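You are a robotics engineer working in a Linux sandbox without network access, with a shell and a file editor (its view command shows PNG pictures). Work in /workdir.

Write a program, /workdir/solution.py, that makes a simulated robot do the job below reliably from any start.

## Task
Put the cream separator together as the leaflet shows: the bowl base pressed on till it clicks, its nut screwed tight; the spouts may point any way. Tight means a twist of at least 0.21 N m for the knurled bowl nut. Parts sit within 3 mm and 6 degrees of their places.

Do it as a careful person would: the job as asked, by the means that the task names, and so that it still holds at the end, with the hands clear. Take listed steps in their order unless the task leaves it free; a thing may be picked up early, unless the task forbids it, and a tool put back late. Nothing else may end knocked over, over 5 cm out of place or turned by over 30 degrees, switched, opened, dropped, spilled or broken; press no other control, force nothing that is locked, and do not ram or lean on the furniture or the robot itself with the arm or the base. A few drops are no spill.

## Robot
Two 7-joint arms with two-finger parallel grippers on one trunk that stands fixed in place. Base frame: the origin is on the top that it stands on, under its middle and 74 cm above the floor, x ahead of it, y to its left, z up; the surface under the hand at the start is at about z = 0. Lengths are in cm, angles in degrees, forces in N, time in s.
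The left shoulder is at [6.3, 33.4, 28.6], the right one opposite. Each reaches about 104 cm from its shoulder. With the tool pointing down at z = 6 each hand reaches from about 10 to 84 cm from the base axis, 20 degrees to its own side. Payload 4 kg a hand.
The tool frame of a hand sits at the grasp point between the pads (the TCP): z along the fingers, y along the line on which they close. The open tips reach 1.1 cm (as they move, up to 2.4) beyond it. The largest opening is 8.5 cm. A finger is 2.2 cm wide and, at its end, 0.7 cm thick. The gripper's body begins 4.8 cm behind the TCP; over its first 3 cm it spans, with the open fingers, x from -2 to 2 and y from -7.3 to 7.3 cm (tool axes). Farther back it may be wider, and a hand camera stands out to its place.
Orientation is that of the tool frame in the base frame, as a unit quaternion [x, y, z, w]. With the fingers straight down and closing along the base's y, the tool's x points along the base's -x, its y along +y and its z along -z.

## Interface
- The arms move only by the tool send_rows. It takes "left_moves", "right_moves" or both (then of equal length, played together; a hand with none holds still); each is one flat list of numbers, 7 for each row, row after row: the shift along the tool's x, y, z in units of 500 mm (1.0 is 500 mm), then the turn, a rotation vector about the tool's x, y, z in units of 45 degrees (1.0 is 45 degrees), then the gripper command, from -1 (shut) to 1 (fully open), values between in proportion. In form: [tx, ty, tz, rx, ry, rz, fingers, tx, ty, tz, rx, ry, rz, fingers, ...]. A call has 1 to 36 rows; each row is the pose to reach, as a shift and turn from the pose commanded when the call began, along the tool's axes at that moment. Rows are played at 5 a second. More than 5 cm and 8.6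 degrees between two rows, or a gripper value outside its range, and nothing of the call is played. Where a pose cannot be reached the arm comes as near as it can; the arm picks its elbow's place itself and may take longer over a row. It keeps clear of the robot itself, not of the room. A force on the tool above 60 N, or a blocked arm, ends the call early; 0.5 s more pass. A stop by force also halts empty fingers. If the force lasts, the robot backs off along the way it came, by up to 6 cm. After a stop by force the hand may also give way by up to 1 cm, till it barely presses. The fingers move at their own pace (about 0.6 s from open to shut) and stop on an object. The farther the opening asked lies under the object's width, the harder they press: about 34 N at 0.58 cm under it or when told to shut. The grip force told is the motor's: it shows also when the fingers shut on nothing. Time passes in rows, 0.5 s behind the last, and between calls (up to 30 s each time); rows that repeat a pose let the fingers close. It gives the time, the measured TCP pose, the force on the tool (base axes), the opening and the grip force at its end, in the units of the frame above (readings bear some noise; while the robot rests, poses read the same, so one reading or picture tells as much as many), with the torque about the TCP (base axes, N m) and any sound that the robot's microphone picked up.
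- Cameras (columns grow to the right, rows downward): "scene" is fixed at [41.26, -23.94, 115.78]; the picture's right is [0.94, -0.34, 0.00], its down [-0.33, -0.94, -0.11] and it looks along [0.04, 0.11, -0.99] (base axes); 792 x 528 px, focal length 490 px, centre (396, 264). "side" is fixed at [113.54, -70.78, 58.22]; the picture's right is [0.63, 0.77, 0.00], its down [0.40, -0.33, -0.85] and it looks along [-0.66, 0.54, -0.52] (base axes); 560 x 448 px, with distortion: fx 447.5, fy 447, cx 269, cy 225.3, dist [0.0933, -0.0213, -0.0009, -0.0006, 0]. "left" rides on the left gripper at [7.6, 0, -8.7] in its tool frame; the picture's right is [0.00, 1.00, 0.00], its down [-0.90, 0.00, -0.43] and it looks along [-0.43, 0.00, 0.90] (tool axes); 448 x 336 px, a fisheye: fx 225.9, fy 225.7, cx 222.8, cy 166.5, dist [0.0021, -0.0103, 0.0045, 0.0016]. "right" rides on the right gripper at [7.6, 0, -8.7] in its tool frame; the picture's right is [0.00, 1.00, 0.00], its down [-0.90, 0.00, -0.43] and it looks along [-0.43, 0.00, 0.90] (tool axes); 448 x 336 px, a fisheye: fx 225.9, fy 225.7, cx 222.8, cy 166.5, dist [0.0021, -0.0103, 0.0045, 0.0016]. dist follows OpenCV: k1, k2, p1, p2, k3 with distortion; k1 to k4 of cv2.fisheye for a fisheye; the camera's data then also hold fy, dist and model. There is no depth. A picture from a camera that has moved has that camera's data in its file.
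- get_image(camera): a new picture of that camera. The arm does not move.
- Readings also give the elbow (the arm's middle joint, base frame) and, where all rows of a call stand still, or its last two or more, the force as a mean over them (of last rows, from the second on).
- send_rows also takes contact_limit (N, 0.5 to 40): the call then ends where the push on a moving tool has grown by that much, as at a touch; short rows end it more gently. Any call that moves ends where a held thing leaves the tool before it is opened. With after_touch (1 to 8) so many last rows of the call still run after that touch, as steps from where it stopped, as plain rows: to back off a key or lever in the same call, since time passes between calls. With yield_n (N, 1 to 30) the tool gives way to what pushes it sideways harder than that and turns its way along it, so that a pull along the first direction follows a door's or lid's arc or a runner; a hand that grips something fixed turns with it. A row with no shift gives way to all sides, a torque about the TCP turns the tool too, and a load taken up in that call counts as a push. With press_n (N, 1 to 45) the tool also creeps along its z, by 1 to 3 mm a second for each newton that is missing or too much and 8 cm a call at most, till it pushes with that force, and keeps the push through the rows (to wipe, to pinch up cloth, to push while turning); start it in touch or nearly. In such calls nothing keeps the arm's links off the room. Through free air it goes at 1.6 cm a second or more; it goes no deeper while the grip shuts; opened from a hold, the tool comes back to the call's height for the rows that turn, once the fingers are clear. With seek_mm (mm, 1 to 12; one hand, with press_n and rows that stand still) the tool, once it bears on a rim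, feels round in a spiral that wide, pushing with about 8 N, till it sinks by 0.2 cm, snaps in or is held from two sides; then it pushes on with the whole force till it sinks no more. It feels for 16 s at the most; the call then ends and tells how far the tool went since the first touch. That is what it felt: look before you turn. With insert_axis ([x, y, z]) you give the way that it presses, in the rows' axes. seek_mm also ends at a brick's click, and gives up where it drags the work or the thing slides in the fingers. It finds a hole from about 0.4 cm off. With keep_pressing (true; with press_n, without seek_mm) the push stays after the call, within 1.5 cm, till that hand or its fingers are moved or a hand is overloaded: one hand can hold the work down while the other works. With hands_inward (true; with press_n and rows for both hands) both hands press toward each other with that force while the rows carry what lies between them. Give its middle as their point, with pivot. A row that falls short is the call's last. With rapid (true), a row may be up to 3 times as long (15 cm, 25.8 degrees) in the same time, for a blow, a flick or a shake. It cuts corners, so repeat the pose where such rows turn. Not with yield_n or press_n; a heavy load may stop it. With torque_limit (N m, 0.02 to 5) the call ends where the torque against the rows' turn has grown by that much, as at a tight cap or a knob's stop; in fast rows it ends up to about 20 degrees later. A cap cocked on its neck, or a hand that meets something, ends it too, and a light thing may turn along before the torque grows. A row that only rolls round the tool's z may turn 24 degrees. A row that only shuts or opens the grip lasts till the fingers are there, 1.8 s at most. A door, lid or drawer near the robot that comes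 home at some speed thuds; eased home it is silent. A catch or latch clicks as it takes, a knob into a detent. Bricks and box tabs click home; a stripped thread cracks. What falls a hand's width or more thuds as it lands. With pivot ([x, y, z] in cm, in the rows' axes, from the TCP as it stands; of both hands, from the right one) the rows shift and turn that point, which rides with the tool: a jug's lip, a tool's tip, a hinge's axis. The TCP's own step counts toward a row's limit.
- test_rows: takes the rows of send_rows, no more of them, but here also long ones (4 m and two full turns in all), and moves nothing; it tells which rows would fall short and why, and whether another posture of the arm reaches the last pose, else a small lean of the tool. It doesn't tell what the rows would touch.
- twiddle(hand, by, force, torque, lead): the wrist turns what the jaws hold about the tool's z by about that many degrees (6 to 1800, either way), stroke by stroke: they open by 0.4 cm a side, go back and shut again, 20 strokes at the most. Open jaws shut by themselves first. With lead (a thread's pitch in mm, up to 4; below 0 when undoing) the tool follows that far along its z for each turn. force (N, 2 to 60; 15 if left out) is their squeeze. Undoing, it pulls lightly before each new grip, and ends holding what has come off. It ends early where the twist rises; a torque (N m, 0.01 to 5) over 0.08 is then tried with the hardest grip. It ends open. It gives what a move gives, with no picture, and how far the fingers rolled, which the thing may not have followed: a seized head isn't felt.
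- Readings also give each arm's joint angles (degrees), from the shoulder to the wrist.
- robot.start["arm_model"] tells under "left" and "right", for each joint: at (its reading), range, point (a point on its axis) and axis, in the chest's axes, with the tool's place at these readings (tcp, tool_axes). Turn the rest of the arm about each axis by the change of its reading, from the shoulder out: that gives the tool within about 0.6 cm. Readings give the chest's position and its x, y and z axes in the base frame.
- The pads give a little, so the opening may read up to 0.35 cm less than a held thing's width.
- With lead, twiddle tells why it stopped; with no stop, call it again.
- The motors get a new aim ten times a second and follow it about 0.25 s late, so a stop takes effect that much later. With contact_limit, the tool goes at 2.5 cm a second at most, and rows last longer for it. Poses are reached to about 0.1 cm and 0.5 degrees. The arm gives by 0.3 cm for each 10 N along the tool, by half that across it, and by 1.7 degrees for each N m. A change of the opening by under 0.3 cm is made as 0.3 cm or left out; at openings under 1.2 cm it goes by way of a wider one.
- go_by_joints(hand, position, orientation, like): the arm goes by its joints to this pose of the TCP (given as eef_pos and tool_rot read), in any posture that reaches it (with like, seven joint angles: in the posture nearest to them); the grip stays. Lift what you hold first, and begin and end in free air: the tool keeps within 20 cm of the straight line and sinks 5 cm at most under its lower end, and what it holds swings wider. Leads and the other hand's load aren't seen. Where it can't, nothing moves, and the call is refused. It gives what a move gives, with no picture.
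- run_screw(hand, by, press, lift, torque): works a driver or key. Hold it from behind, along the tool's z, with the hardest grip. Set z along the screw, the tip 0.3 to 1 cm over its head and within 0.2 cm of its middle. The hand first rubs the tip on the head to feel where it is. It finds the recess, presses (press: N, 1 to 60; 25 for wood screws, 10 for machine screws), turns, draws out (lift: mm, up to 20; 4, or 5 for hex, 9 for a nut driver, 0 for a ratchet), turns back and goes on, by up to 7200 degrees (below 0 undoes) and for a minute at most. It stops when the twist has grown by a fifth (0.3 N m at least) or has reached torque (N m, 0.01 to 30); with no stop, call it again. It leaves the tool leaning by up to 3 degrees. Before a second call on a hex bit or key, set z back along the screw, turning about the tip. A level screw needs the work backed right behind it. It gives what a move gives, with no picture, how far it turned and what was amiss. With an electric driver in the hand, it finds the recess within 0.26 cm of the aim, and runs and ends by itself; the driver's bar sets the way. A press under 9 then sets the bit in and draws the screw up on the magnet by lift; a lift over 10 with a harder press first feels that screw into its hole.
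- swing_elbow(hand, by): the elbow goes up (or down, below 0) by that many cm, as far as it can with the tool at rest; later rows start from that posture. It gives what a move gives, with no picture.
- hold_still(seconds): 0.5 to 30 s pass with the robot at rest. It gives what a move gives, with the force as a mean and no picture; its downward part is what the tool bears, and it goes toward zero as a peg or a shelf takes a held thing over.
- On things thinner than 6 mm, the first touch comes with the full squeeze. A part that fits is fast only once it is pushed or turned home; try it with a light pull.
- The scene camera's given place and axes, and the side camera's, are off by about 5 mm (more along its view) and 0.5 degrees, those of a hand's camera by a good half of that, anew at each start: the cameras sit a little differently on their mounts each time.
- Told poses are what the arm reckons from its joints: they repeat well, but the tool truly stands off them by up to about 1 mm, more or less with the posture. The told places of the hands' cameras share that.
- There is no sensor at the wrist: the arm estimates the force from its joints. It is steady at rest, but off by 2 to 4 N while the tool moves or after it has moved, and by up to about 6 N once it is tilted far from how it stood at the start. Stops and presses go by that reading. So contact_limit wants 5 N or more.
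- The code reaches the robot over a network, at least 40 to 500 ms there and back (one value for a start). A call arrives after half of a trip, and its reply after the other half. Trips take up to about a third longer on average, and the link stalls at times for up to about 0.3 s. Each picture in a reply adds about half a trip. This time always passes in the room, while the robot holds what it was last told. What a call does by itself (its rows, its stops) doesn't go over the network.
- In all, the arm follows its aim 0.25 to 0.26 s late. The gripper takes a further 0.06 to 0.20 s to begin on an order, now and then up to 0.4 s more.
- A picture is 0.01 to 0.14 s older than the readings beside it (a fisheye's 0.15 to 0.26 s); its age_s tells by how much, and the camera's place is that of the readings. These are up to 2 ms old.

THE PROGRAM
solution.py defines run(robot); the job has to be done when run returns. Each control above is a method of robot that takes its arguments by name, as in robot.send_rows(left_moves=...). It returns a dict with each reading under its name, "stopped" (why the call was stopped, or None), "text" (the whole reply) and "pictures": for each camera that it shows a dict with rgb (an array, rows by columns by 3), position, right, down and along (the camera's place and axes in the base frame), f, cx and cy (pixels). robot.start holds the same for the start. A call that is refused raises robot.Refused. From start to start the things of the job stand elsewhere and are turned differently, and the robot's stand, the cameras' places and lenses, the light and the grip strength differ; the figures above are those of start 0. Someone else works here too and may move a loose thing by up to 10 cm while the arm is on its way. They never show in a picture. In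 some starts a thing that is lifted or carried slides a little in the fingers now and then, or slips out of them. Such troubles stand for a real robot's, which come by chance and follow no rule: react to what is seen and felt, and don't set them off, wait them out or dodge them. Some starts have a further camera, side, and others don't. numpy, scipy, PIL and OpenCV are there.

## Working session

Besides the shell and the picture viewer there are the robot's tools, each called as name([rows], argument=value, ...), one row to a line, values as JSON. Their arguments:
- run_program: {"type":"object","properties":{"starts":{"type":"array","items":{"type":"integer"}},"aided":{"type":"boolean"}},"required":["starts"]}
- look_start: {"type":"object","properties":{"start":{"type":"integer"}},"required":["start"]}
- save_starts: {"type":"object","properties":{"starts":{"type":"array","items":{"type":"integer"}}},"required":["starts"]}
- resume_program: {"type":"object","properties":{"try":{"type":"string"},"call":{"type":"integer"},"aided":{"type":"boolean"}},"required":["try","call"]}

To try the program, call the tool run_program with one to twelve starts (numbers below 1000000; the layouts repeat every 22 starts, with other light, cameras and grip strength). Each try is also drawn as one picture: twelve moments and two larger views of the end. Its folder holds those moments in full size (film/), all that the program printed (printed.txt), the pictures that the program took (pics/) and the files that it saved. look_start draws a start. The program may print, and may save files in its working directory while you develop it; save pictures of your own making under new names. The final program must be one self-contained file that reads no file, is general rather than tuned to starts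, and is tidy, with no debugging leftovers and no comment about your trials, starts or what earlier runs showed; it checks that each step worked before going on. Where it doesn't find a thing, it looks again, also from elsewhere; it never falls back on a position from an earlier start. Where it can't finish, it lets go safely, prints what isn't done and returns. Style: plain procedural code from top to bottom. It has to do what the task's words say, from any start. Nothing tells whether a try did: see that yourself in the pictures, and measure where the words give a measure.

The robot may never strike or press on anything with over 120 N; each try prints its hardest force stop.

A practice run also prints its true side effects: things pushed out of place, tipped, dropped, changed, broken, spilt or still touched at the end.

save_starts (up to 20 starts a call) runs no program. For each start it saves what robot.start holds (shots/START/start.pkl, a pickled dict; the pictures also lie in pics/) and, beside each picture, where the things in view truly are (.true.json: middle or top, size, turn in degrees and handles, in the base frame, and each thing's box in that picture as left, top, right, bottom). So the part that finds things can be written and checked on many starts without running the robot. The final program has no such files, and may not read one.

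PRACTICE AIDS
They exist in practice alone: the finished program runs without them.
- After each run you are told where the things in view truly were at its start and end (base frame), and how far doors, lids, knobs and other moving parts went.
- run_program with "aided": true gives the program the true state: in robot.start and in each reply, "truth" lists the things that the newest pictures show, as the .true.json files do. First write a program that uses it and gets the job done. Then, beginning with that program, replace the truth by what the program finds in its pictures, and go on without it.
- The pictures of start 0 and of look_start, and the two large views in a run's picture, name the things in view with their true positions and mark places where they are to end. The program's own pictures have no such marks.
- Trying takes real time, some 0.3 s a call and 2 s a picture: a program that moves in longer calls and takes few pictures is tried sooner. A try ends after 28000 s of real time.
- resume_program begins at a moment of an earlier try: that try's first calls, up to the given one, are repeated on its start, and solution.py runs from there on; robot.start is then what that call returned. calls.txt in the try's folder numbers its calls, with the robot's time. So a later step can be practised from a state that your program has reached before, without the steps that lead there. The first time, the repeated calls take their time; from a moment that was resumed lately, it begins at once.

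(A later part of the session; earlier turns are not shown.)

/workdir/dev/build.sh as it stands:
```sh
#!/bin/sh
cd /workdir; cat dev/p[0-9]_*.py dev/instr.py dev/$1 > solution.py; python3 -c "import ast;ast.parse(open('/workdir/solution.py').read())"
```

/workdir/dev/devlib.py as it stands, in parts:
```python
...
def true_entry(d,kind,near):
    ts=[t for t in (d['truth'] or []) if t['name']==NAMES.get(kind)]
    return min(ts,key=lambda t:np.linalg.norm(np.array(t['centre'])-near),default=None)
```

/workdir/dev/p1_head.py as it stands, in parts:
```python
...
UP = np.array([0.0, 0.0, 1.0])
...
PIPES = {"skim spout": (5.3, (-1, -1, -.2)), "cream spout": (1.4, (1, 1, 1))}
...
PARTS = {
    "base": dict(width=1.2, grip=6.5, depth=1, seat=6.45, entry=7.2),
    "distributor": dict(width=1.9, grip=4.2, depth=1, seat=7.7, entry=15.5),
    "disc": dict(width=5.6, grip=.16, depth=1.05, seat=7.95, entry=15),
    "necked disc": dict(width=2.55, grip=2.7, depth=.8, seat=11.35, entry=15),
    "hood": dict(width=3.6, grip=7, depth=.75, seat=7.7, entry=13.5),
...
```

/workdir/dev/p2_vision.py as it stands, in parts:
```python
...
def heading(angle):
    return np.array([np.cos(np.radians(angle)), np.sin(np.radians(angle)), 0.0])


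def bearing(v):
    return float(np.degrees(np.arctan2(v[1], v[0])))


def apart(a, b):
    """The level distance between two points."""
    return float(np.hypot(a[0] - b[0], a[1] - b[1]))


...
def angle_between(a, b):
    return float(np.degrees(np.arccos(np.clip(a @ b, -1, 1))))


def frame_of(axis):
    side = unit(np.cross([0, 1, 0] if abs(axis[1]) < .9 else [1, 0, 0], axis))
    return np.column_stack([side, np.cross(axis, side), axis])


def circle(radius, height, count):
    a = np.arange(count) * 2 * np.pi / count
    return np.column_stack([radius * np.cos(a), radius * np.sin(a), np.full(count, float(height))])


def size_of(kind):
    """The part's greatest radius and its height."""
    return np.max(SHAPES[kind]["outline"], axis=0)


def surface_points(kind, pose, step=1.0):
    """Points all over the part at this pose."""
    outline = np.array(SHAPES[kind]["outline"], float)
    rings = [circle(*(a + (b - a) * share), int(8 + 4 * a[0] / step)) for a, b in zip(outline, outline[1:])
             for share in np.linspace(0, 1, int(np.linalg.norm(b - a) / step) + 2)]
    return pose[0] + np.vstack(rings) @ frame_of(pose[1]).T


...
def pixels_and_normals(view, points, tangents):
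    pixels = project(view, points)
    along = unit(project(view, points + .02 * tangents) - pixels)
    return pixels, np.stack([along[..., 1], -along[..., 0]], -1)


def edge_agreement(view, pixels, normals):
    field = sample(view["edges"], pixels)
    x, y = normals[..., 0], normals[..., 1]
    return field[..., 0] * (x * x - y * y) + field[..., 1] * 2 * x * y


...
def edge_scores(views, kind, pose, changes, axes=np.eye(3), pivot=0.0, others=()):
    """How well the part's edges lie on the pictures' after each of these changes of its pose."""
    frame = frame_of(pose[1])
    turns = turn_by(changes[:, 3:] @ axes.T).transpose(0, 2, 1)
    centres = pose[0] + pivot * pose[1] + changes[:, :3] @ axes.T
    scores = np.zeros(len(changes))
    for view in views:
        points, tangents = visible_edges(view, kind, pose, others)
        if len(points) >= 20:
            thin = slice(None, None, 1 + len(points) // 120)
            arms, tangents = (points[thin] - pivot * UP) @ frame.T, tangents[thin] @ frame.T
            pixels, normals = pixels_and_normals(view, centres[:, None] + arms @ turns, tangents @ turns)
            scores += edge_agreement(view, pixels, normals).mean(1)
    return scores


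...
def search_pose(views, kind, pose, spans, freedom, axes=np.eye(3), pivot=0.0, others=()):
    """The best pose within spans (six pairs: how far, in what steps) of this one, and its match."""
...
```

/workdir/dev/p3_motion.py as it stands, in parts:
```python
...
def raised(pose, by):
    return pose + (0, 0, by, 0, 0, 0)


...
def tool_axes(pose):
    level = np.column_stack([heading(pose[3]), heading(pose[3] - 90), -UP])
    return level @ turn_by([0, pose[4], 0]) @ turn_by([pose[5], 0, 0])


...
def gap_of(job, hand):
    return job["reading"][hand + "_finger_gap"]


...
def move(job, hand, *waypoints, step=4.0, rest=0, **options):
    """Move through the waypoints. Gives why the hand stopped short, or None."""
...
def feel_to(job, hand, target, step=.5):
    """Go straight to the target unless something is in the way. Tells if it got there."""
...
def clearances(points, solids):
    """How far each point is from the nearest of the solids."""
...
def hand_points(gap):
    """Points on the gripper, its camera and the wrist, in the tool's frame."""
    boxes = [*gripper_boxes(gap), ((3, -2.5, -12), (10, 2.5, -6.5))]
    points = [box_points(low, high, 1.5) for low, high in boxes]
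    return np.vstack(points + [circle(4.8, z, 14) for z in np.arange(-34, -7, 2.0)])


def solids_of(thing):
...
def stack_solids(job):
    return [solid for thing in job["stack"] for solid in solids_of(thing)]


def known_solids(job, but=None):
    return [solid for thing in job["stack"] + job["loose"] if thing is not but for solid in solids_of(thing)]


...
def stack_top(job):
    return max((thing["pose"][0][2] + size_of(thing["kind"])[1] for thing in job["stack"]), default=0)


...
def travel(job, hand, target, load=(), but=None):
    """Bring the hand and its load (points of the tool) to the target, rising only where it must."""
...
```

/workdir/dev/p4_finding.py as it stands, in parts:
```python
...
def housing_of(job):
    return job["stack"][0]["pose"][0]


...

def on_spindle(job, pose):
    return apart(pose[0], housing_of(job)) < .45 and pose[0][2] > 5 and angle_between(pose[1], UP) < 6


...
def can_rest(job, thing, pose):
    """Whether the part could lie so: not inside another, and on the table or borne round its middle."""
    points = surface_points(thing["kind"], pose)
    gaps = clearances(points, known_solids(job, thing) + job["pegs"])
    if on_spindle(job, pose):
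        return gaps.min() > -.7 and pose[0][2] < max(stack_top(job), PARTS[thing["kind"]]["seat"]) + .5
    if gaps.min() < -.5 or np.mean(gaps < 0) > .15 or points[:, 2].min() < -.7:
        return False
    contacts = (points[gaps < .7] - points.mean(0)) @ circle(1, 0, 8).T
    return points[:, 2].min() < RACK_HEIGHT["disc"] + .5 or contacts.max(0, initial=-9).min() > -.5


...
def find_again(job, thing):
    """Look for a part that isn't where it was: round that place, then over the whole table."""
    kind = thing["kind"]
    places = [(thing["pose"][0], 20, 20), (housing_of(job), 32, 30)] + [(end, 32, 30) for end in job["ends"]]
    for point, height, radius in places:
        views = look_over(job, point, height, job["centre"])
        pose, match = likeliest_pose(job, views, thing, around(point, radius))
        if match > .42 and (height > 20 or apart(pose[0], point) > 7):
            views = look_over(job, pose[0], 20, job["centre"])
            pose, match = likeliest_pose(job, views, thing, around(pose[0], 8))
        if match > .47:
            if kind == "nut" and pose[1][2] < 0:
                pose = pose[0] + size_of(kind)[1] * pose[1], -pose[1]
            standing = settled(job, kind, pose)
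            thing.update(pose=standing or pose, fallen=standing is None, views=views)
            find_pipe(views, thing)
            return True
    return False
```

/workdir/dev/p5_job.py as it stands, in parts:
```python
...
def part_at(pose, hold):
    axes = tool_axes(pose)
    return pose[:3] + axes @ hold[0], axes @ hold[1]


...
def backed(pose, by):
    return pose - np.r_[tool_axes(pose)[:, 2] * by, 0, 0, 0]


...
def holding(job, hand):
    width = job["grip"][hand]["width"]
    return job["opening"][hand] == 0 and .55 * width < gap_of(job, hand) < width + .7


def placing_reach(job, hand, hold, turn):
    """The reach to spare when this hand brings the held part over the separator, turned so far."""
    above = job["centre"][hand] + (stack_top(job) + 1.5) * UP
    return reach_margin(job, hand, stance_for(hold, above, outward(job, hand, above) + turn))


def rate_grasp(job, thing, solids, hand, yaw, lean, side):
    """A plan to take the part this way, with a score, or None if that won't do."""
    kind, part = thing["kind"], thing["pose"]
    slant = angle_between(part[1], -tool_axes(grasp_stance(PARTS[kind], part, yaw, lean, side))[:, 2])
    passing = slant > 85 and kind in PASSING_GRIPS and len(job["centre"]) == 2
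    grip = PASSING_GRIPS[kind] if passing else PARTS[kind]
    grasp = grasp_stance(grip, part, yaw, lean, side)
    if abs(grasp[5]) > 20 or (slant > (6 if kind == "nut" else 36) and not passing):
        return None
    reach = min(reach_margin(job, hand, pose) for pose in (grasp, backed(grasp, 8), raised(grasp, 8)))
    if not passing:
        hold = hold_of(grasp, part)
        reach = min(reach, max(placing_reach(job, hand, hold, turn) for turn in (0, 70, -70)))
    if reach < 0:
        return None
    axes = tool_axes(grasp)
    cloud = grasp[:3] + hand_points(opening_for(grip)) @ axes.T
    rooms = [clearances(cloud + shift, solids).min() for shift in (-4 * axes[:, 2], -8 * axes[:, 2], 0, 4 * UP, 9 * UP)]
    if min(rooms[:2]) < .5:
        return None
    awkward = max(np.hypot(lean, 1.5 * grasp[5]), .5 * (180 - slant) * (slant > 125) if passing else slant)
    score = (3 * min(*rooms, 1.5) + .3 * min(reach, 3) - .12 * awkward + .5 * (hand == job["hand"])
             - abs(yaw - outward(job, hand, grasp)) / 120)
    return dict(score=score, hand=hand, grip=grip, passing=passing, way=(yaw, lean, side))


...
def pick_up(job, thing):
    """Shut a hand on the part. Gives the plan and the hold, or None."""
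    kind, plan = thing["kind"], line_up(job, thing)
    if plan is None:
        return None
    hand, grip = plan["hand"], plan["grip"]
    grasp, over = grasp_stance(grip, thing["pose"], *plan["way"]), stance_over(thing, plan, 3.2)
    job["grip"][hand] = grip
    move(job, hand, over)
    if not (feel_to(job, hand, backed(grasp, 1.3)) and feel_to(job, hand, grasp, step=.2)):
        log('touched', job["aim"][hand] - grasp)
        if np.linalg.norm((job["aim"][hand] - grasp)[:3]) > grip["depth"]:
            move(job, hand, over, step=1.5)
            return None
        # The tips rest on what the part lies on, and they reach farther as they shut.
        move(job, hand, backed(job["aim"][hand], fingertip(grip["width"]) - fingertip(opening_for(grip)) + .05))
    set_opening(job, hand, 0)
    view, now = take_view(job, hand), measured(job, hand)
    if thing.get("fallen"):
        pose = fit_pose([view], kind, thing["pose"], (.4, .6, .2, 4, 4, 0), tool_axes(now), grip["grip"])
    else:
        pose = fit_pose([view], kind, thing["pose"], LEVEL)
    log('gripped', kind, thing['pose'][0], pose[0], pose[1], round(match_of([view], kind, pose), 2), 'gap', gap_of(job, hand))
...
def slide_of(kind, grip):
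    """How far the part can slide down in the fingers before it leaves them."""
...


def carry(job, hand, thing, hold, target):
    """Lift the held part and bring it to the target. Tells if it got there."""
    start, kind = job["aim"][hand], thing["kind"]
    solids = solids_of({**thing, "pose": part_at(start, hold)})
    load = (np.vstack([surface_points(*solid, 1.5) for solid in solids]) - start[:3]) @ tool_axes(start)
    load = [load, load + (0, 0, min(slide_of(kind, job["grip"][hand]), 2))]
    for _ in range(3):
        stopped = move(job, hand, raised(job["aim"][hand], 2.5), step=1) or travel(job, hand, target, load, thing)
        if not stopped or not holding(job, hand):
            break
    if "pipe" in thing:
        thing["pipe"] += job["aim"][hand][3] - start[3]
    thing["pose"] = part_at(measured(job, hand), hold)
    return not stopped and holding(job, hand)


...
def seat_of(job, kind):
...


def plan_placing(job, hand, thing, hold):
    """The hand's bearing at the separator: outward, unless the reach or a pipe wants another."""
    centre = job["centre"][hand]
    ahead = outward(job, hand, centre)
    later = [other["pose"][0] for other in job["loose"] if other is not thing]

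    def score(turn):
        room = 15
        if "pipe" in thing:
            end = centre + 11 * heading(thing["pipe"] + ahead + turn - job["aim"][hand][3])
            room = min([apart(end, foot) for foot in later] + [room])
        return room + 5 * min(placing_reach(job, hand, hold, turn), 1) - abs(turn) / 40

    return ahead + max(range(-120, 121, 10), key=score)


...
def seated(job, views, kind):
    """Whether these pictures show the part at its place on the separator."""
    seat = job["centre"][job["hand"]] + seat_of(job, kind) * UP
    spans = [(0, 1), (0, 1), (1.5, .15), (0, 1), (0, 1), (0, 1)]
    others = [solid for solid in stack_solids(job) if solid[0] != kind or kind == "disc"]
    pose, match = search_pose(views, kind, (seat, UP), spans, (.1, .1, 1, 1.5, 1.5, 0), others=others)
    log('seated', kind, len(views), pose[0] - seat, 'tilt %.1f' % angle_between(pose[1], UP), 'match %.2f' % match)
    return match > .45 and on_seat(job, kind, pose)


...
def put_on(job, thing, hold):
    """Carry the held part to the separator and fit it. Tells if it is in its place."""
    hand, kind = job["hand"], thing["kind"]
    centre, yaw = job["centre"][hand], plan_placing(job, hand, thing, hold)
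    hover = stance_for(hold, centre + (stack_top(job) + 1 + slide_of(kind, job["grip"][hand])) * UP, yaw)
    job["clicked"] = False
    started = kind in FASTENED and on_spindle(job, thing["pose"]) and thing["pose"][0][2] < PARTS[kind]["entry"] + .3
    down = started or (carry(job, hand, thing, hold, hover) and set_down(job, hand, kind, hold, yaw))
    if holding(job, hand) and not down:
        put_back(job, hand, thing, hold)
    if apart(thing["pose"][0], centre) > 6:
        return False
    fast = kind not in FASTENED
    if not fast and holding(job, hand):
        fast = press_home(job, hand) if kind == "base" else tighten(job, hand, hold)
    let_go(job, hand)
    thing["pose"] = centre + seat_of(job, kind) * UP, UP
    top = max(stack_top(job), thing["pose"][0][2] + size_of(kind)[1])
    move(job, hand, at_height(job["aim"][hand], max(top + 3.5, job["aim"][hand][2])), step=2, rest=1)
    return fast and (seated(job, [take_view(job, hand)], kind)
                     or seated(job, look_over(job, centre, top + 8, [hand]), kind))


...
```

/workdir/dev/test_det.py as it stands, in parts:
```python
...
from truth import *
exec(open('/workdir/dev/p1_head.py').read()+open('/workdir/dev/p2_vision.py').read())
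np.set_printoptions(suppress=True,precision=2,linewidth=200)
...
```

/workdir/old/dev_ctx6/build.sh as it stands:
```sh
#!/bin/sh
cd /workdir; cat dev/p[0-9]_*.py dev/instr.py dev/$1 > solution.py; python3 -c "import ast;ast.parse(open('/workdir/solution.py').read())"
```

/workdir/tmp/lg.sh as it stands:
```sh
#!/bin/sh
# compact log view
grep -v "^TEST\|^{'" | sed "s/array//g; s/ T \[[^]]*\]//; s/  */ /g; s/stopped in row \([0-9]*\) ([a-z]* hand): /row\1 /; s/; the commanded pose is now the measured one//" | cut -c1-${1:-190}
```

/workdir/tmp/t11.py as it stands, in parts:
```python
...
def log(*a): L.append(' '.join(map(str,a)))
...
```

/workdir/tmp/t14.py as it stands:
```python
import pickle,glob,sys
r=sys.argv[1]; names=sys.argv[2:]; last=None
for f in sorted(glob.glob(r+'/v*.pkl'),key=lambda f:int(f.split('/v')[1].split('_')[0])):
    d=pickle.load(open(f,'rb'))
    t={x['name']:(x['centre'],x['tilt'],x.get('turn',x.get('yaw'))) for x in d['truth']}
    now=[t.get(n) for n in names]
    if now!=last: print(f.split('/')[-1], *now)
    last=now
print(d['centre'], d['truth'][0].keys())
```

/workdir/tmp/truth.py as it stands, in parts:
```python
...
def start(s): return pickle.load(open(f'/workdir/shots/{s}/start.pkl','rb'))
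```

```bash
cd /workdir; awk '/  #7[0-9] /{p=1} /  #103 /{p=0} p' runs/018_start17/log.txt | tmp/lg.sh 170 | head -70; python3 tmp/t14.py runs/018_start17 "milk float" | cut -c1-200
```

```text
 #70 t=171.5 r [ 30.74 -55.98 5.56 -42.2 -0. 0. ] F [1.6, 0.6, 0.7] gap 3.47 0.1 J [-54 31 -14 126 17 26 -16] 
 #71 t=173.0 r [ 30.75 -55.99 5.57 -42.2 -0.04 0.11] F [1.7, 0.2, 1.1] gap 1.96 33.5 J [-54 31 -14 126 17 26 -16] 
 true in tool bowl distributor [-0.1 -0.03 2.57] tilt 0 [30.7, -55.9, 3.0]
gripped distributor [ 30.74 -55.94 0. ] [ 30.71 -55.99 0. ] [0. 0. 1.] 0.7 gap 1.96
 #73 t=175.0 r [ 30.82 -56. 8.11 -42.2 -0.04 0.11] F [2.4, 1.1, -1.6] gap 1.96 32.9 J [-56 27 -16 124 15 30 -14] 
 #74 t=178.4 r [ 41.02 -30. 25.95 5.39 -0.11 0.01] F [2.2, -0.5, -0.2] gap 1.96 33.0 J [-28 13 -40 105 9 66 -9] 
 true in tool bowl distributor [-0.11 -0.01 2.55] tilt 0 [40.9, -30.0, 23.4]
steady distributor [-0.03 0.04 -0.05] match 0.65
hold distributor (([-0.03, 0.04, 5.57]), ([-0., -0., -1.])) shift [ 0. 0.04 -0.05] turn 0.4 match 0.65
 #76 t=181.0 r [ 41.03 -30.05 22.98 5.84 -0. 0. ] F [2.4, 0.3, -1.3] gap 1.96 32.7 J [-29 15 -41 108 12 61 -11] 
 #77 t=182.8 r [ 41.01 -30.06 21.29 5.84 -0.11 0.01] F [1.5, -0.6, -0.9] gap 1.96 33.0 J [-28 17 -40 110 13 58 -12] 
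 #78 t=185.3 r [ 41.05 -30.06 20.22 5.84 -0. 0. ] F [0.9, -0.5, -1.0] gap 1.96 32.7 J [-27 18 -40 111 14 56 -13] 
 #79 t=188.9 r [ 41.02 -30.03 14.06 5.84 -0.11 0.01] F [1.4, 1.0, -1.3] gap 1.96 32.5 J [-23 24 -36 117 20 45 -19] 
 #80 t=191.4 r [ 41.04 -30.03 13.3 5.84 -0.11 0.01] F [2.2, 0.9, 0.7] gap 1.96 32.9 J [-22 25 -35 118 20 43 -20] ['row9 touch']
 #81 t=193.0 r [ 41.04 -30.03 13.3 5.84 -0.11 0.01] F [2.0, 0.9, 0.7] gap 1.96 32.8 J [-22 25 -35 118 20 43 -20] ['row4 touch']
down distributor 0 False (([ 41. , -30.07, 7.73]), ([0., 0., 1.])) rest 7.7
 #82 t=194.3 r [ 41.04 -30.03 13.3 5.84 -0.11 0.01] F [2.0, 0.9, 0.3] gap 3.47 0.0 J [-22 25 -35 118 20 43 -20] 
 #83 t=195.4 r [ 40.97 -29.99 16.3 5.84 -0. 0. ] F [0.8, -1.1, -0.8] gap 3.47 0.1 J [-24 21 -37 116 17 48 -17] 
 #84 t=196.8 r [ 40.99 -30.07 20.14 5.84 -0. 0. ] F [0.2, 0.2, -0.5] gap 3.47 0.0 J [-26 17 -38 112 13 55 -13] 
seated distributor 1 [-0.02 0.03 0. ] tilt 0.6 match 0.61
== fit disc 0
plan disc right [-43.98 0. 0. ] 5.6
 #86 t=200.6 r [ 54.24 -45.59 11.53 -43.94 -0.02 -0.26] F [1.3, 0.9, 0.9] gap 6.81 0.1 J [-26 39 -19 91 15 53 -42] 
spot disc [ 54.29 -45.53 2.62] [(([ 54.29, -45.35, 2.62]), 0.77)]
plan disc right [-43.78 0. 0. ] 5.6
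 #88 t=202.6 r [ 54.29 -45.3 7.73 -43.94 -0.02 -0.26] F [2.2, 1.5, 0.2] gap 6.81 0.0 J [-25 42 -17 93 16 47 -43] 
spot disc [ 54.29 -45.35 2.62] [(([ 54.29, -45.35, 2.62]), 0.81)]
 #90 t=204.1 r [ 54.29 -45.32 7.76 -43.94 0.04 -0.11] F [2.2, 1.5, 0.1] gap 6.81 0.0 J [-25 42 -17 93 16 47 -43] 
 #91 t=206.2 r [ 54.3 -45.36 4.98 -43.94 -0.02 -0.26] F [1.6, 0.4, 0.8] gap 6.81 0.0 J [-24 45 -16 94 17 44 -43] 
 #92 t=208.6 r [ 54.29 -45.36 3.67 -43.94 0.04 -0.11] F [1.2, 0.2, 0.7] gap 6.81 0.0 J [-24 46 -16 95 17 42 -44] 
 #93 t=210.6 r [ 54.3 -45.36 3.67 -43.94 0.04 -0.11] F [1.3, 0.2, 0.8] gap 5.45 32.2 J [-24 46 -16 95 17 42 -44] 
 true in tool bowl disc [-0.04 -0.04 0.07] tilt 1 [54.3, -45.3, 3.6]
gripped disc [ 54.29 -45.35 2.62] [ 54.26 -45.36 2.62] [0. 0. 1.] 0.84 gap 5.45
 #95 t=212.6 r [ 54.28 -45.43 6.21 -43.94 0.04 -0.11] F [0.4, 0.7, -0.9] gap 5.45 32.7 J [-26 44 -18 94 17 45 -44] 
FORCED DROP disc row 6
 #97 t=217.4 r [ 42.85 -32.29 20.08 -1.38 0. -0.23] F [1.8, 1.0, 0.0] gap 0.0 26.7 J [-28 20 -38 109 14 56 -18] ['heard: thud, thud']
 #98 t=219.1 r [ 42.84 -32.29 20.07 -1.38 0. -0.23] F [1.9, 1.0, -0.1] gap 6.83 0.1 J [-28 20 -38 109 14 56 -18] 
 #99 t=220.3 r [ 42.86 -32.33 23.12 -1.49 0.12 -0.34] F [2.4, 1.1, 0.1] gap 6.83 0.0 J [-29 17 -38 106 12 62 -15] 
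 #100 t=221.3 r [ 42.88 -32.31 23.08 -1.38 0. -0.23] F [2.4, 1.2, 0.3] gap 6.83 0.0 J [-29 17 -38 106 12 62 -15] 
seated disc 1 [-0.05 -0. 0.35] tilt 0.9 match 0.14
 #102 t=223.5 r [ 30.07 -31.15 24.61 5.5 0.25 0.33] F [1.0, -0.9, 0.2] gap 8.51 0.1 J [-39 -5 -38 122 -4 62 8] 
 #104 t=225.6 r [ 41.34 -23. 24.69 5.5 0.13 0.22] F [1.1, 0.6, -0.6] gap 8.51 0.1 J [-21 17 -46 104 14 65 -24] 
 #106 t=227.8 r [ 42.64 -36.94 24.63 5.5 -0. 0. ] F [1.2, 0.7, -0.6] gap 8.51 0.1 J [-39 16 -41 104 12 64 -1] 
seated disc 3 [0.01 0.1 0.37] tilt 1.4 match 0.16
== fit disc 1
 #108 t=230.4 r [ 30.07 -31.16 20.02 5.62 -0. 0. ] F [0.7, 0.3, 0.5] gap 8.51 0.0 J [-41 1 -45 128 1 51 1] 
 #110 t=232.6 r [ 41.29 -23.08 20.01 5.62 -0.01 -0.11] F [1.2, 0.9, 0.8] gap 8.51 0.0 J [-18 21 -44 109 17 57 -28] 
 #112 t=234.8 r [ 42.64 -36.89 19.98 5.62 0.11 -0.01] F [1.5, 1.0, -0.4] gap 8.51 0.1 J [-39 21 -43 109 17 57 -6] 
likeliest disc [(([ 42.54, -31.96, 5.4 ]), ([-0.18, 0.26, 0.95]), 0.68), (([ 38.82, -30.13, 18.11]), ([ 0.59, -0.01, -0.81]), 0.49), (([ 21.69, -44.79, 3.2 ]), ([ 0.16, -
plan disc right [-39.52 8. 0. ] -0.2
 #114 t=255.4 r [ 42.03 -30.48 14.7 -39.57 7.77 -4.65] F [1.8, 0.2, 0.6] gap 6.83 0.1 J [-11 22 -29 117 28 46 -76] 
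fallen (([ 42.54, -31.97, 5.4 ]), ([-0.19, 0.26, 0.95])) 0.5372708736551456
spot float [ 50.3 -37.69 0. ] [(([ 50.84, -37.9 , 0. ]), 0.33), (([ 52.29, -37.01, 0. ]), 0.8), (([ 44.72, -34.78, 0. ]), 0.29)]
plan disc right [-39.77 8. 0. ] -0.3
 #116 t=258.7 r [ 42.17 -31.05 12.32 -39.57 7.27 -4.95] F [0.9, 0.9, 0.3] gap 6.83 0.0 J [-10 25 -27 119 30 42 -77] ['stops so far: 1, the hardest at 60 N', 'row3 the for
fallen (([ 42.5 , -32.01, 5.42]), ([-0.17, 0.29, 0.94])) 0.5678902714828767
 #118 t=260.2 r [ 42.25 -31.13 12.32 -39.62 8.6 -5.57] F [-10.6, -2.8, 34.8] gap 6.83 0.0 J [ -8 25 -26 119 32 43 -80] ['stops so far: 1, the hardest at 60 N']
 SHORT right [ 42.3 -31. 10.9 -39.77 8. -6.7 ]
 #119 t=261.4 r [ 42.31 -30.98 12.32 -39.5 8.42 -5.77] F [1.8, 2.4, 0.8] gap 6.83 0.0 J [ -8 25 -25 118 31 43 -79] ['stops so far: 1, the hardest at 60 N', 'row2 touch']
 #120 t=262.7 r [ 42.26 -30.95 12.31 -39.94 8.43 -6.72] F [0.8, 0.6, 0.7] gap 6.83 0.1 J [ -7 25 -25 118 31 44 -80] ['stops so far: 1, the hardest at 60 N', 'row3 touch']
touched [-0.18 0.83 5.69 -0.17 0.43 -0.02]
 #121 t=263.7 r [ 42.28 -30.83 12.25 -39.89 7.75 -5.87] F [-9.8, 0.8, 33.8] gap 6.83 0.0 J [ -8 25 -25 118 30 43 -79] ['stops so far: 1, the hardest at 60 N']
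 SHORT right [ 42.3 -31. 10.9 -39.77 8. -6.7 ]
== fit disc 2
 #122 t=266.5 r [ 31.67 -32.49 18.75 2.63 -0.48 -0.91] F [1.7, 0.0, 0.1] gap 8.51 0.1 J [-47 8 -53 127 9 49 -9] ['stops so far: 1, the hardest at 60 N']
 SHORT right [ 31.5 -32.46 20. 2.35 0. 0. ]
 #124 t=268.6 r [ 43.26 -25.1 19.98 2.52 -0.23 0.12] F [0.1, -0.3, 1.1] gap 8.51 0.1 J [-23 24 -47 106 20 59 -30] ['stops so far: 1, the hardest at 60 N']
 #126 t=270.8 r [ 43.74 -38.93 19.98 2.06 -0.11 0.23] F [1.2, -1.1, 0.6] gap 8.51 0.1 J [-44 24 -48 106 21 59 -10] ['stops so far: 1, the hardest at 60 N']
likeliest disc [(([ 23.77, -43.38, 2.85]), ([-0.18, -0.84, 0.51]), 0.69), (([ 21.31, -47.2 , 0.09]), ([0.1 , 0.04, 0.99]), 0.48), (([ 22.51, -47.01, 0.92]), ([-0.03, 0.05
 #128 t=276.6 r [ 17.3 -39.83 20.02 -29.44 -15.11 0.07] F [1.7, 0.5, 0.4] gap 8.51 0.0 J [-68 -3 -35 134 -1 64 4] ['stops so far: 1, the hardest at 60 N']
v004_scene_cal.pkl ([50.3, -37.5, 1.2], 0, 91.0)
v101_right_disc.pkl ([52.3, -36.9, 1.2], 0, 97.0)
{'left': array([ 41.03138786, -29.95553793,   0.        ]), 'right': array([ 40.98859761, -30.09735692,   0.        ])} dict_keys(['name', 'centre', 'size', 'yaw', 'tilt', 'foot_top_z'])
```

```bash
cd /workdir; cat > tmp/ed.py <<'E'
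def sub(f,a,b):
    f='/workdir/dev/'+f; s=open(f).read(); assert s.count(a)==1,(f,a,s.count(a))
    open(f,'w').write(s.replace(a,b))
E
python3 - <<'E'
exec(open('/workdir/tmp/ed.py').read())
sub('p2_vision.py','''            pixels, normals = pixels_and_normals(view, centres[:, None] + arms @ turns, tangents @ turns)
            scores += edge_agreement(view, pixels, normals).mean(1)
''','''            for first in range(0, len(changes), 2000):
                some = slice(first, first + 2000)
                pixels, normals = pixels_and_normals(view, centres[some, None] + arms @ turns[some],
                                                     tangents @ turns[some])
                scores[some] += edge_agreement(view, pixels, normals).mean(1)
''')
sub('p5_job.py','''    start, kind = job["aim"][hand], thing["kind"]
    solids = solids_of({**thing, "pose": part_at(start, hold)})
    load = (np.vstack([surface_points(*solid, 1.5) for solid in solids]) - start[:3]) @ tool_axes(start)
    load = [load, load + (0, 0, min(slide_of(kind, job["grip"][hand]), 2))]
    for _ in range(3):
        stopped = move(job, hand, raised(job["aim"][hand], 2.5), step=1) or travel(job, hand, target, load, thing)
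        if not stopped or not holding(job, hand):
            break
''','''    start, kind = job["aim"][hand], thing["kind"]
    load = surface_points(kind, hold, 1.5)
    if kind in PIPES:
        sweep = np.vstack([circle(radius, PIPES[kind][0] - 1.3, 40) for radius in (8, 10, 12)])
        load = np.vstack([load, hold[0] + sweep @ frame_of(hold[1]).T])
    load = [load, load + (0, 0, min(slide_of(kind, job["grip"][hand]), 2))]
    for _ in range(3):
        stopped = (move(job, hand, *way_out(job, hand, kind, hold), step=1)
                   or travel(job, hand, target, load, thing))
        if not stopped or not holding(job, hand):
            break
''')
sub('p5_job.py','''def carry(job, hand, thing, hold, target):
''','''def way_out(job, hand, kind, hold):
    """Stances that lift the held part a little and take it from under whatever juts out over it."""
    lifted = raised(job["aim"][hand], 2.5)
    cloud = lifted[:3] + np.vstack([surface_points(kind, hold), hand_points(gap_of(job, hand))]) @ tool_axes(lifted).T
    column = np.vstack([cloud + z * UP for z in range(2, 26, 2)])
    away = heading(bearing(lifted[:3] - housing_of(job))) * (apart(lifted, housing_of(job)) > 7)
    shift = max(range(10), key=lambda shift: min(clearances(column + shift * away, stack_solids(job)).min(), .8))
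    return lifted, lifted + (*(shift * away), 0, 0, 0)


def carry(job, hand, thing, hold, target):
''')
sub('p5_job.py','''    later = [other["pose"][0] for other in job["loose"] if other is not thing]

    def score(turn):
        room = 15
        if "pipe" in thing:
            end = centre + 11 * heading(thing["pipe"] + ahead + turn - job["aim"][hand][3])
            room = min([apart(end, foot) for foot in later] + [room])
        return room + 5 * min(placing_reach(job, hand, hold, turn), 1) - abs(turn) / 40
''','''    later = [other for other in job["loose"] if other is not thing]

    def score(turn):
        room = 12
        if "pipe" in thing:
            end = centre + 12 * heading(thing["pipe"] + ahead + turn - job["aim"][hand][3])
            room = min([apart(end, other["pose"][0]) - size_of(other["kind"])[0] for other in later] + [room])
        return room + 5 * min(placing_reach(job, hand, hold, turn), 1) - abs(turn) / 40
''')
sub('p5_job.py','''    move(job, hand, over)
    if not (feel_to(job, hand, backed(grasp, 1.3)) and feel_to(job, hand, grasp, step=.2)):
        log('touched', job["aim"][hand] - grasp)
        if np.linalg.norm((job["aim"][hand] - grasp)[:3]) > grip["depth"]:
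            move(job, hand, over, step=1.5)
            return None
''','''    if not all(feel_to(job, hand, pose, step) for pose, step in ((over, .5), (backed(grasp, 1.3), .5), (grasp, .2))):
        log('touched', job["aim"][hand] - grasp)
        if np.linalg.norm((job["aim"][hand] - grasp)[:3]) > grip["depth"]:
            move(job, hand, backed(job["aim"][hand], 4), step=1.5)
            return None
''')
E
cat tmp/t11.py tmp/t12.py; python3 tmp/t14.py runs/019_start2 "skim milk spout" "cream spout" "float chamber" | cut -c1-200; grep -n "seated" runs/019_start2/log.txt
```

```text
exec(open('/workdir/dev/devlib.py').read())
# re-evaluate seated checks
L=[]
def log(*a): L.append(' '.join(map(str,a)))
import re
stats={}
for r in sorted(glob.glob('/workdir/runs/'+(sys.argv[1] if len(sys.argv)>1 else '017')+'*')):
    lines=open(r+'/log.txt').read().split('\n'); n=0
    for l in lines:
        if l.startswith('  #'): n=int(l.split()[0][1:])
        m=re.match(r'seated (.*) 1 \[',l)
        if m:
            kind=m.group(1); f=glob.glob(r+'/v%03d_*'%(n+1))[0]; v=load(f); d=v['d']
            job=dict(stack=d['stack'],centre=d['centre'],hand=f.split('_')[-2])
            ok=seated(job,[v],kind); nums=[float(x) for x in re.findall(r'-?\d+\.\d*',L[-1])]
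            stats.setdefault(kind,[]).append(nums)
            if not ok: print(f,L[-1])
for k,v in stats.items():
    v=np.array(v); print(k,len(v),'median',np.median(v,0),'max',np.abs(v).max(0),'min match',v[:,-1].min())
import re,glob,sys,collections,numpy as np
np.set_printoptions(suppress=True,precision=2,linewidth=200)
S=collections.defaultdict(list); D=collections.defaultdict(list)
for pre in sys.argv[1:]:
  for f in glob.glob('runs/%s*/log.txt'%pre):
    for l in open(f):
        m=re.match(r'seated (.*) (\d) \[(.*)\] tilt (\S+) match (\S+)',l)
        if m and float(m[5])>.45:
            v=np.array(m[3].split(),float); S[m[1]].append([np.hypot(*v[:2]),v[2],float(m[4]),float(m[5])])
        m=re.match(r'down (.*) (\d) (\w+) \(array\(\[(.*?)\]\).* rest (\S+)',l)
        if m: D[m[1]].append(float(m[4].split(',')[2])-float(m[5]))
for k,v in S.items():
    v=np.array(v); d=np.sort(D[k])
    print('%-14s n=%3d off max'%(k,len(v)),np.sort(v[:,0])[-2:],'dz',np.sort(v[:,1])[[0,1,-2,-1]],'tilt',np.sort(v[:,2])[-2:],'match',np.sort(v[:,3])[:2],'| down',d[[0,1,-2,-1]])
v004_scene_cal.pkl ([49.6, -13.6, 3.7], 0, -103.0) ([45.4, 7.6, 2.4], 0, -94.0) ([26.3, -12.0, 1.7], 0, 106.0)
v050_right_skimspout.pkl ([49.5, -13.7, 3.7], 0, -103.0) ([45.4, 7.6, 2.4], 0, -94.0) ([26.3, -12.0, 1.7], 0, 106.0)
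v053_right_skimspout.pkl ([34.3, -27.6, 14.0], 0, -125.0) ([45.4, 7.6, 2.4], 0, -94.0) ([26.3, -12.0, 1.7], 0, 106.0)
v062_right_skimspout.pkl ([34.2, -27.5, 9.3], 0, -125.0) ([45.4, 7.6, 2.4], 0, -94.0) ([26.3, -12.0, 1.7], 0, 106.0)
v071_right_creamspout.pkl ([34.2, -27.5, 9.3], 0, -125.0) ([45.2, 7.5, 2.4], 0, -96.0) ([26.3, -12.0, 1.7], 0, 106.0)
v078_right_creamspout.pkl ([34.2, -27.6, 9.3], 0, -126.0) ([49.3, -26.5, 3.7], 26, -69.0) ([26.2, -11.9, 1.7], 0, 106.0)
v102_right_creamspout.pkl ([34.2, -27.6, 9.3], 0, -126.0) ([49.3, -26.3, 3.7], 26, -67.0) ([26.2, -11.9, 1.7], 0, 106.0)
v109_right_creamspout.pkl ([34.2, -27.6, 9.3], 0, -126.0) ([49.6, -26.6, 4.7], 19, -66.0) ([26.2, -11.9, 1.7], 0, 106.0)
v112_right_creamspout.pkl ([34.2, -27.6, 9.3], 0, -126.0) ([38.0, -22.9, 20.8], 6, 48.0) ([26.2, -11.9, 1.7], 0, 106.0)
v120_right_creamspout.pkl ([34.2, -27.6, 9.3], 0, -126.0) ([38.0, -23.0, 14.8], 5, 49.0) ([26.2, -11.9, 1.7], 0, 106.0)
v129_right_floatchamber.pkl ([34.2, -27.6, 9.3], 0, -126.0) ([38.0, -23.0, 14.8], 5, 49.0) ([26.1, -12.0, 1.7], 0, 105.0)
v134_right_floatchamber.pkl ([34.2, -27.6, 9.3], 0, -126.0) ([38.0, -23.0, 14.8], 5, 49.0) ([26.8, -9.0, 1.7], 0, 71.0)
v153_right_floatchamber.pkl ([34.2, -27.6, 9.3], 0, -126.0) ([38.0, -23.0, 14.8], 5, 49.0) ([26.8, -9.1, 1.7], 0, 71.0)
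v156_right_floatchamber.pkl ([34.2, -27.6, 9.3], 0, -126.0) ([38.0, -23.0, 14.8], 5, 49.0) ([36.1, -25.0, 22.1], 0, 22.0)
v165_right_floatchamber.pkl ([34.2, -27.6, 9.3], 0, -126.0) ([38.1, -23.0, 14.8], 5, 48.0) ([36.1, -24.9, 18.5], 5, 21.0)
v203_right_float.pkl ([34.2, -27.6, 9.3], 0, -126.0) ([38.1, -23.0, 14.8], 5, 49.0) ([36.0, -25.0, 18.5], 5, 21.0)
v238_right_tank.pkl ([34.2, -27.6, 9.3], 0, -126.0) ([38.1, -23.1, 14.9], 5, 49.0) ([36.1, -25.3, 18.6], 5, 21.0)
v250_right_tank.pkl ([34.2, -27.6, 9.3], 0, -126.0) ([38.1, -22.6, 14.8], 0, 50.0) ([36.2, -24.9, 18.3], 0, 22.0)
{'left': array([ 35.99170521, -24.96708   ,   0.        ]), 'right': array([ 35.98686305, -25.09157326,   0.        ])} dict_keys(['name', 'centre', 'size', 'yaw', 'tilt', 'foot_top_z'])
54:seated skim spout 1 [0.03 0.08 0.08] tilt 0.2 match 0.87
74:seated cream spout 1 [-0.05 -0.01 -0.97] tilt 1.1 match 0.00
78:seated cream spout 3 [-0.08 -0.04  1.59] tilt 0.7 match 0.05
121:seated cream spout 1 [ 0.07 -0.11 -0.3 ] tilt 0.6 match 0.71
173:seated float chamber 1 [ 0.03 -0.12  0.31] tilt 4.8 match 0.85
222:seated float 1 [-0.01 -0.04  0.35] tilt 1.2 match 0.78
282:seated tank 1 [ 0.    0.08 -0.53] tilt 0.1 match 0.71
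286:seated tank 3 [ 0.1  -0.03 -0.21] tilt 1.2 match 0.67
425:seated tank 3 [ 0.03  0.06 -0.37] tilt 0.4 match 0.62
426:seated tap plug 3 [-0.07 -0.01  1.76] tilt 0.4 match 0.18
```

```bash
cd /workdir; python3 - <<'E'
exec(open('/workdir/tmp/ed.py').read())
sub('p5_job.py','''    spans = [(0, 1), (0, 1), (1.5, .15), (0, 1), (0, 1), (0, 1)]
    others = [solid for solid in stack_solids(job) if solid[0] != kind or kind == "disc"]
    pose, match = search_pose(views, kind, (seat, UP), spans, (.1, .1, 1, 1.5, 1.5, 0), others=others)
''','''    tilt = 6 if is_wide(kind) else 0
    spans = [(0, 1), (0, 1), (1.5, .15), (tilt, 2), (tilt, 2), (0, 1)]
    others = [solid for solid in stack_solids(job) if solid[0] != kind or kind == "disc"]
    pose, match = search_pose(views, kind, (seat, UP), spans, (.1, .1, 1, 1.5, 1.5, 0), others=others)
''')
sub('p1_head.py','''def surface_points(''','''def is_wide(kind):
    return size_of(kind)[0] > 5


def surface_points(''')
sub('p4_finding.py','''def on_spindle(job, pose):
    return apart(pose[0], housing_of(job)) < .45 and pose[0][2] > 5 and angle_between(pose[1], UP) < 6
''','''def on_spindle(job, kind, pose):
    upright = angle_between(pose[1], UP) < (3 if is_wide(kind) else 6)
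    return upright and apart(pose[0], housing_of(job)) < .45 and pose[0][2] > 5
''')
E
sed -i 's/on_spindle(job, pose)/on_spindle(job, kind, pose)/; s/on_spindle(job, thing\["pose"\])/on_spindle(job, kind, thing["pose"])/' dev/p4_finding.py dev/p5_job.py; grep -n on_spindle dev/p*.py
cat > tmp/t22.py <<'E'
exec(open('/workdir/dev/devlib.py').read())
L=[]
def log(*a): L.append(' '.join(map(str,a)))
import re
stats={}
for r in sorted(x for p in sys.argv[1:] for x in glob.glob('/workdir/runs/'+p+'*')):
    lines=open(r+'/log.txt').read().split('\n'); n=0
    for l in lines:
        if l.startswith('  #'): n=int(l.split()[0][1:])
        m=re.match(r'seated (.*) 1 \[',l)
        if m and is_wide(m.group(1)):
            kind=m.group(1); f=glob.glob(r+'/v%03d_*'%(n+1))[0]; v=load(f); d=v['d']
            job=dict(stack=d['stack'],centre=d['centre'],hand=f.split('_')[-2])
            ok=seated(job,[v],kind); nums=[float(x) for x in re.findall(r'-?\d+\.\d*',L[-1])]
            t=true_entry(d,kind,np.zeros(3))
            if t and t['tilt']<=1 and t['centre'][2]>9: stats.setdefault(kind,[]).append(nums)
            if t and t['centre'][2]>9 and (not ok or t['tilt']>1): print(f[14:],L[-1],ok,'TRUE',t['centre'],t['tilt'])
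for k,v in stats.items():
    v=np.array(v); print(k,len(v),'median',np.median(v,0),'max',np.abs(v).max(0),'min match',v[:,-1].min())
E
python3 tmp/t22.py 013 014 017 018 019
```

```text
dev/p4_finding.py:247:def on_spindle(job, kind, pose):
dev/p4_finding.py:253:    if on_spindle(job, kind, pose):
dev/p4_finding.py:266:    if on_spindle(job, kind, pose):
dev/p5_job.py:368:    return on_spindle(job, kind, pose) and -.35 < pose[0][2] - seat_of(job, kind) < (.55 if kind == "disc" else .35)
dev/p5_job.py:395:    started = kind in FASTENED and on_spindle(job, kind, thing["pose"]) and thing["pose"][0][2] < PARTS[kind]["entry"] + .3Traceback (most recent call last):
  File "<stdin>", line 10, in <module>
  File "<string>", line 2, in sub
AssertionError: ('/workdir/dev/p1_head.py', 'def surface_points(', 0)
Traceback (most recent call last):
  File "/workdir/tmp/t22.py", line 11, in <module>
    if m and is_wide(m.group(1)):
             ^^^^^^^
NameError: name 'is_wide' is not defined
```

```bash
cd /workdir; python3 - <<'E'
exec(open('/workdir/tmp/ed.py').read())
sub('p2_vision.py','''def surface_points(''','''def is_wide(kind):
    return size_of(kind)[0] > 5


def surface_points(''')
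sub('p4_finding.py','''def on_spindle(job, kind, pose):
    return apart(pose[0], housing_of(job)) < .45 and pose[0][2] > 5 and angle_between(pose[1], UP) < 6
''','''def on_spindle(job, kind, pose):
    upright = angle_between(pose[1], UP) < (3 if is_wide(kind) else 6)
    return upright and apart(pose[0], housing_of(job)) < .45 and pose[0][2] > 5
''')
sub('p4_finding.py','''    points = surface_points(thing["kind"], pose)
    gaps = clearances(points, known_solids(job, thing) + job["pegs"])
    if on_spindle(job, kind, pose):
        return gaps.min() > -.7 and pose[0][2] < max(stack_top(job), PARTS[thing["kind"]]["seat"]) + .5
''','''    kind = thing["kind"]
    points = surface_points(kind, pose)
    gaps = clearances(points, known_solids(job, thing) + job["pegs"])
    if on_spindle(job, kind, pose):
        return gaps.min() > -.7 and pose[0][2] < max(stack_top(job), PARTS[kind]["seat"]) + .5
''')
E
python3 tmp/t22.py 013 014 017 018 019
```

```text
019_start2/v120_right_creamspout.pkl seated cream spout 1 [ 0.05 -0.07 -0.34] tilt 1.1 match 0.71 True TRUE [38.0, -23.0, 14.8] 5
019_start2/v165_right_floatchamber.pkl seated float chamber 1 [ 0.02 -0.14  0.29] tilt 5.2 match 0.86 False TRUE [36.1, -24.9, 18.5] 5
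019_start5/v214_right_floatchamber.pkl seated float chamber 1 [ 0.04 -0.11  0.34] tilt 5.5 match 0.84 False TRUE [41.0, -30.0, 18.6] 6
019_start5/v290_right_tank.pkl seated tank 1 [-0.   -0.16  0.38] tilt 6.5 match 0.74 False TRUE [41.0, -29.8, 23.2] 5
019_start9/v135_right_tank.pkl seated tank 1 [-0.06  0.01 -0.32] tilt 8.4 match 0.17 False TRUE [39.9, -11.4, 23.4] 13
019_start9/v193_right_tank.pkl seated tank 1 [ 0.02 -0.   -0.05] tilt 1.7 match 0.12 False TRUE [43.0, -13.4, 9.8] 0
skim spout 14 median [0.08 0.04 0.08 0.2  0.85] max [0.15 0.15 0.13 0.3  0.88] min match 0.82
cream spout 11 median [0.07 0.08 0.02 0.3  0.82] max [0.11 0.1  0.07 1.4  0.88] min match 0.61
float chamber 9 median [0.01 0.01 0.   0.5  0.84] max [0.07 0.1  0.05 0.8  0.87] min match 0.81
tank 10 median [0.06 0.01 0.04 1.65 0.72] max [0.15 0.13 0.1  2.2  0.78] min match 0.12
```

```bash
cd /workdir; python3 - <<'E'
exec(open('/workdir/tmp/ed.py').read())
sub('p5_job.py','''    shift = max(range(10), key=lambda shift: min(clearances(column + shift * away, stack_solids(job)).min(), .8))
    return lifted, lifted + (*(shift * away), 0, 0, 0)
''','''    free = (far for far in range(10) if clearances(column + far * away, stack_solids(job)).min() > .6)
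    return lifted, lifted + (*(next(free, 0) * away), 0, 0, 0)
''')
sub('p5_job.py','''    rooms = [clearances(cloud + shift, solids).min() for shift in (-4 * axes[:, 2], -8 * axes[:, 2], 0, 4 * UP, 9 * UP)]
    if min(rooms[:2]) < .5:
        return None
''','''    way_in = [z * UP - 8 * axes[:, 2] for z in range(0, 17, 4)] + [-4 * axes[:, 2]]
    rooms = [clearances(cloud + shift, solids).min() for shift in (0, 2.5 * UP, *way_in)]
    if min(rooms[2:]) < .5:
        return None
''')
sub('p5_job.py','''    return on_spindle(job, kind, pose) and -.35 < pose[0][2] - seat_of(job, kind) < (.55 if kind == "disc" else .35)
''','''    play = .25 if is_wide(kind) else .35
    return on_spindle(job, kind, pose) and -play < pose[0][2] - seat_of(job, kind) < play + .2 * (kind == "disc")
''')
E
grep -n "PIPE_HEIGHT\|pipe_bearing" dev/p*.py; sh dev/build.sh e0.py
```

```text
(no output)
```

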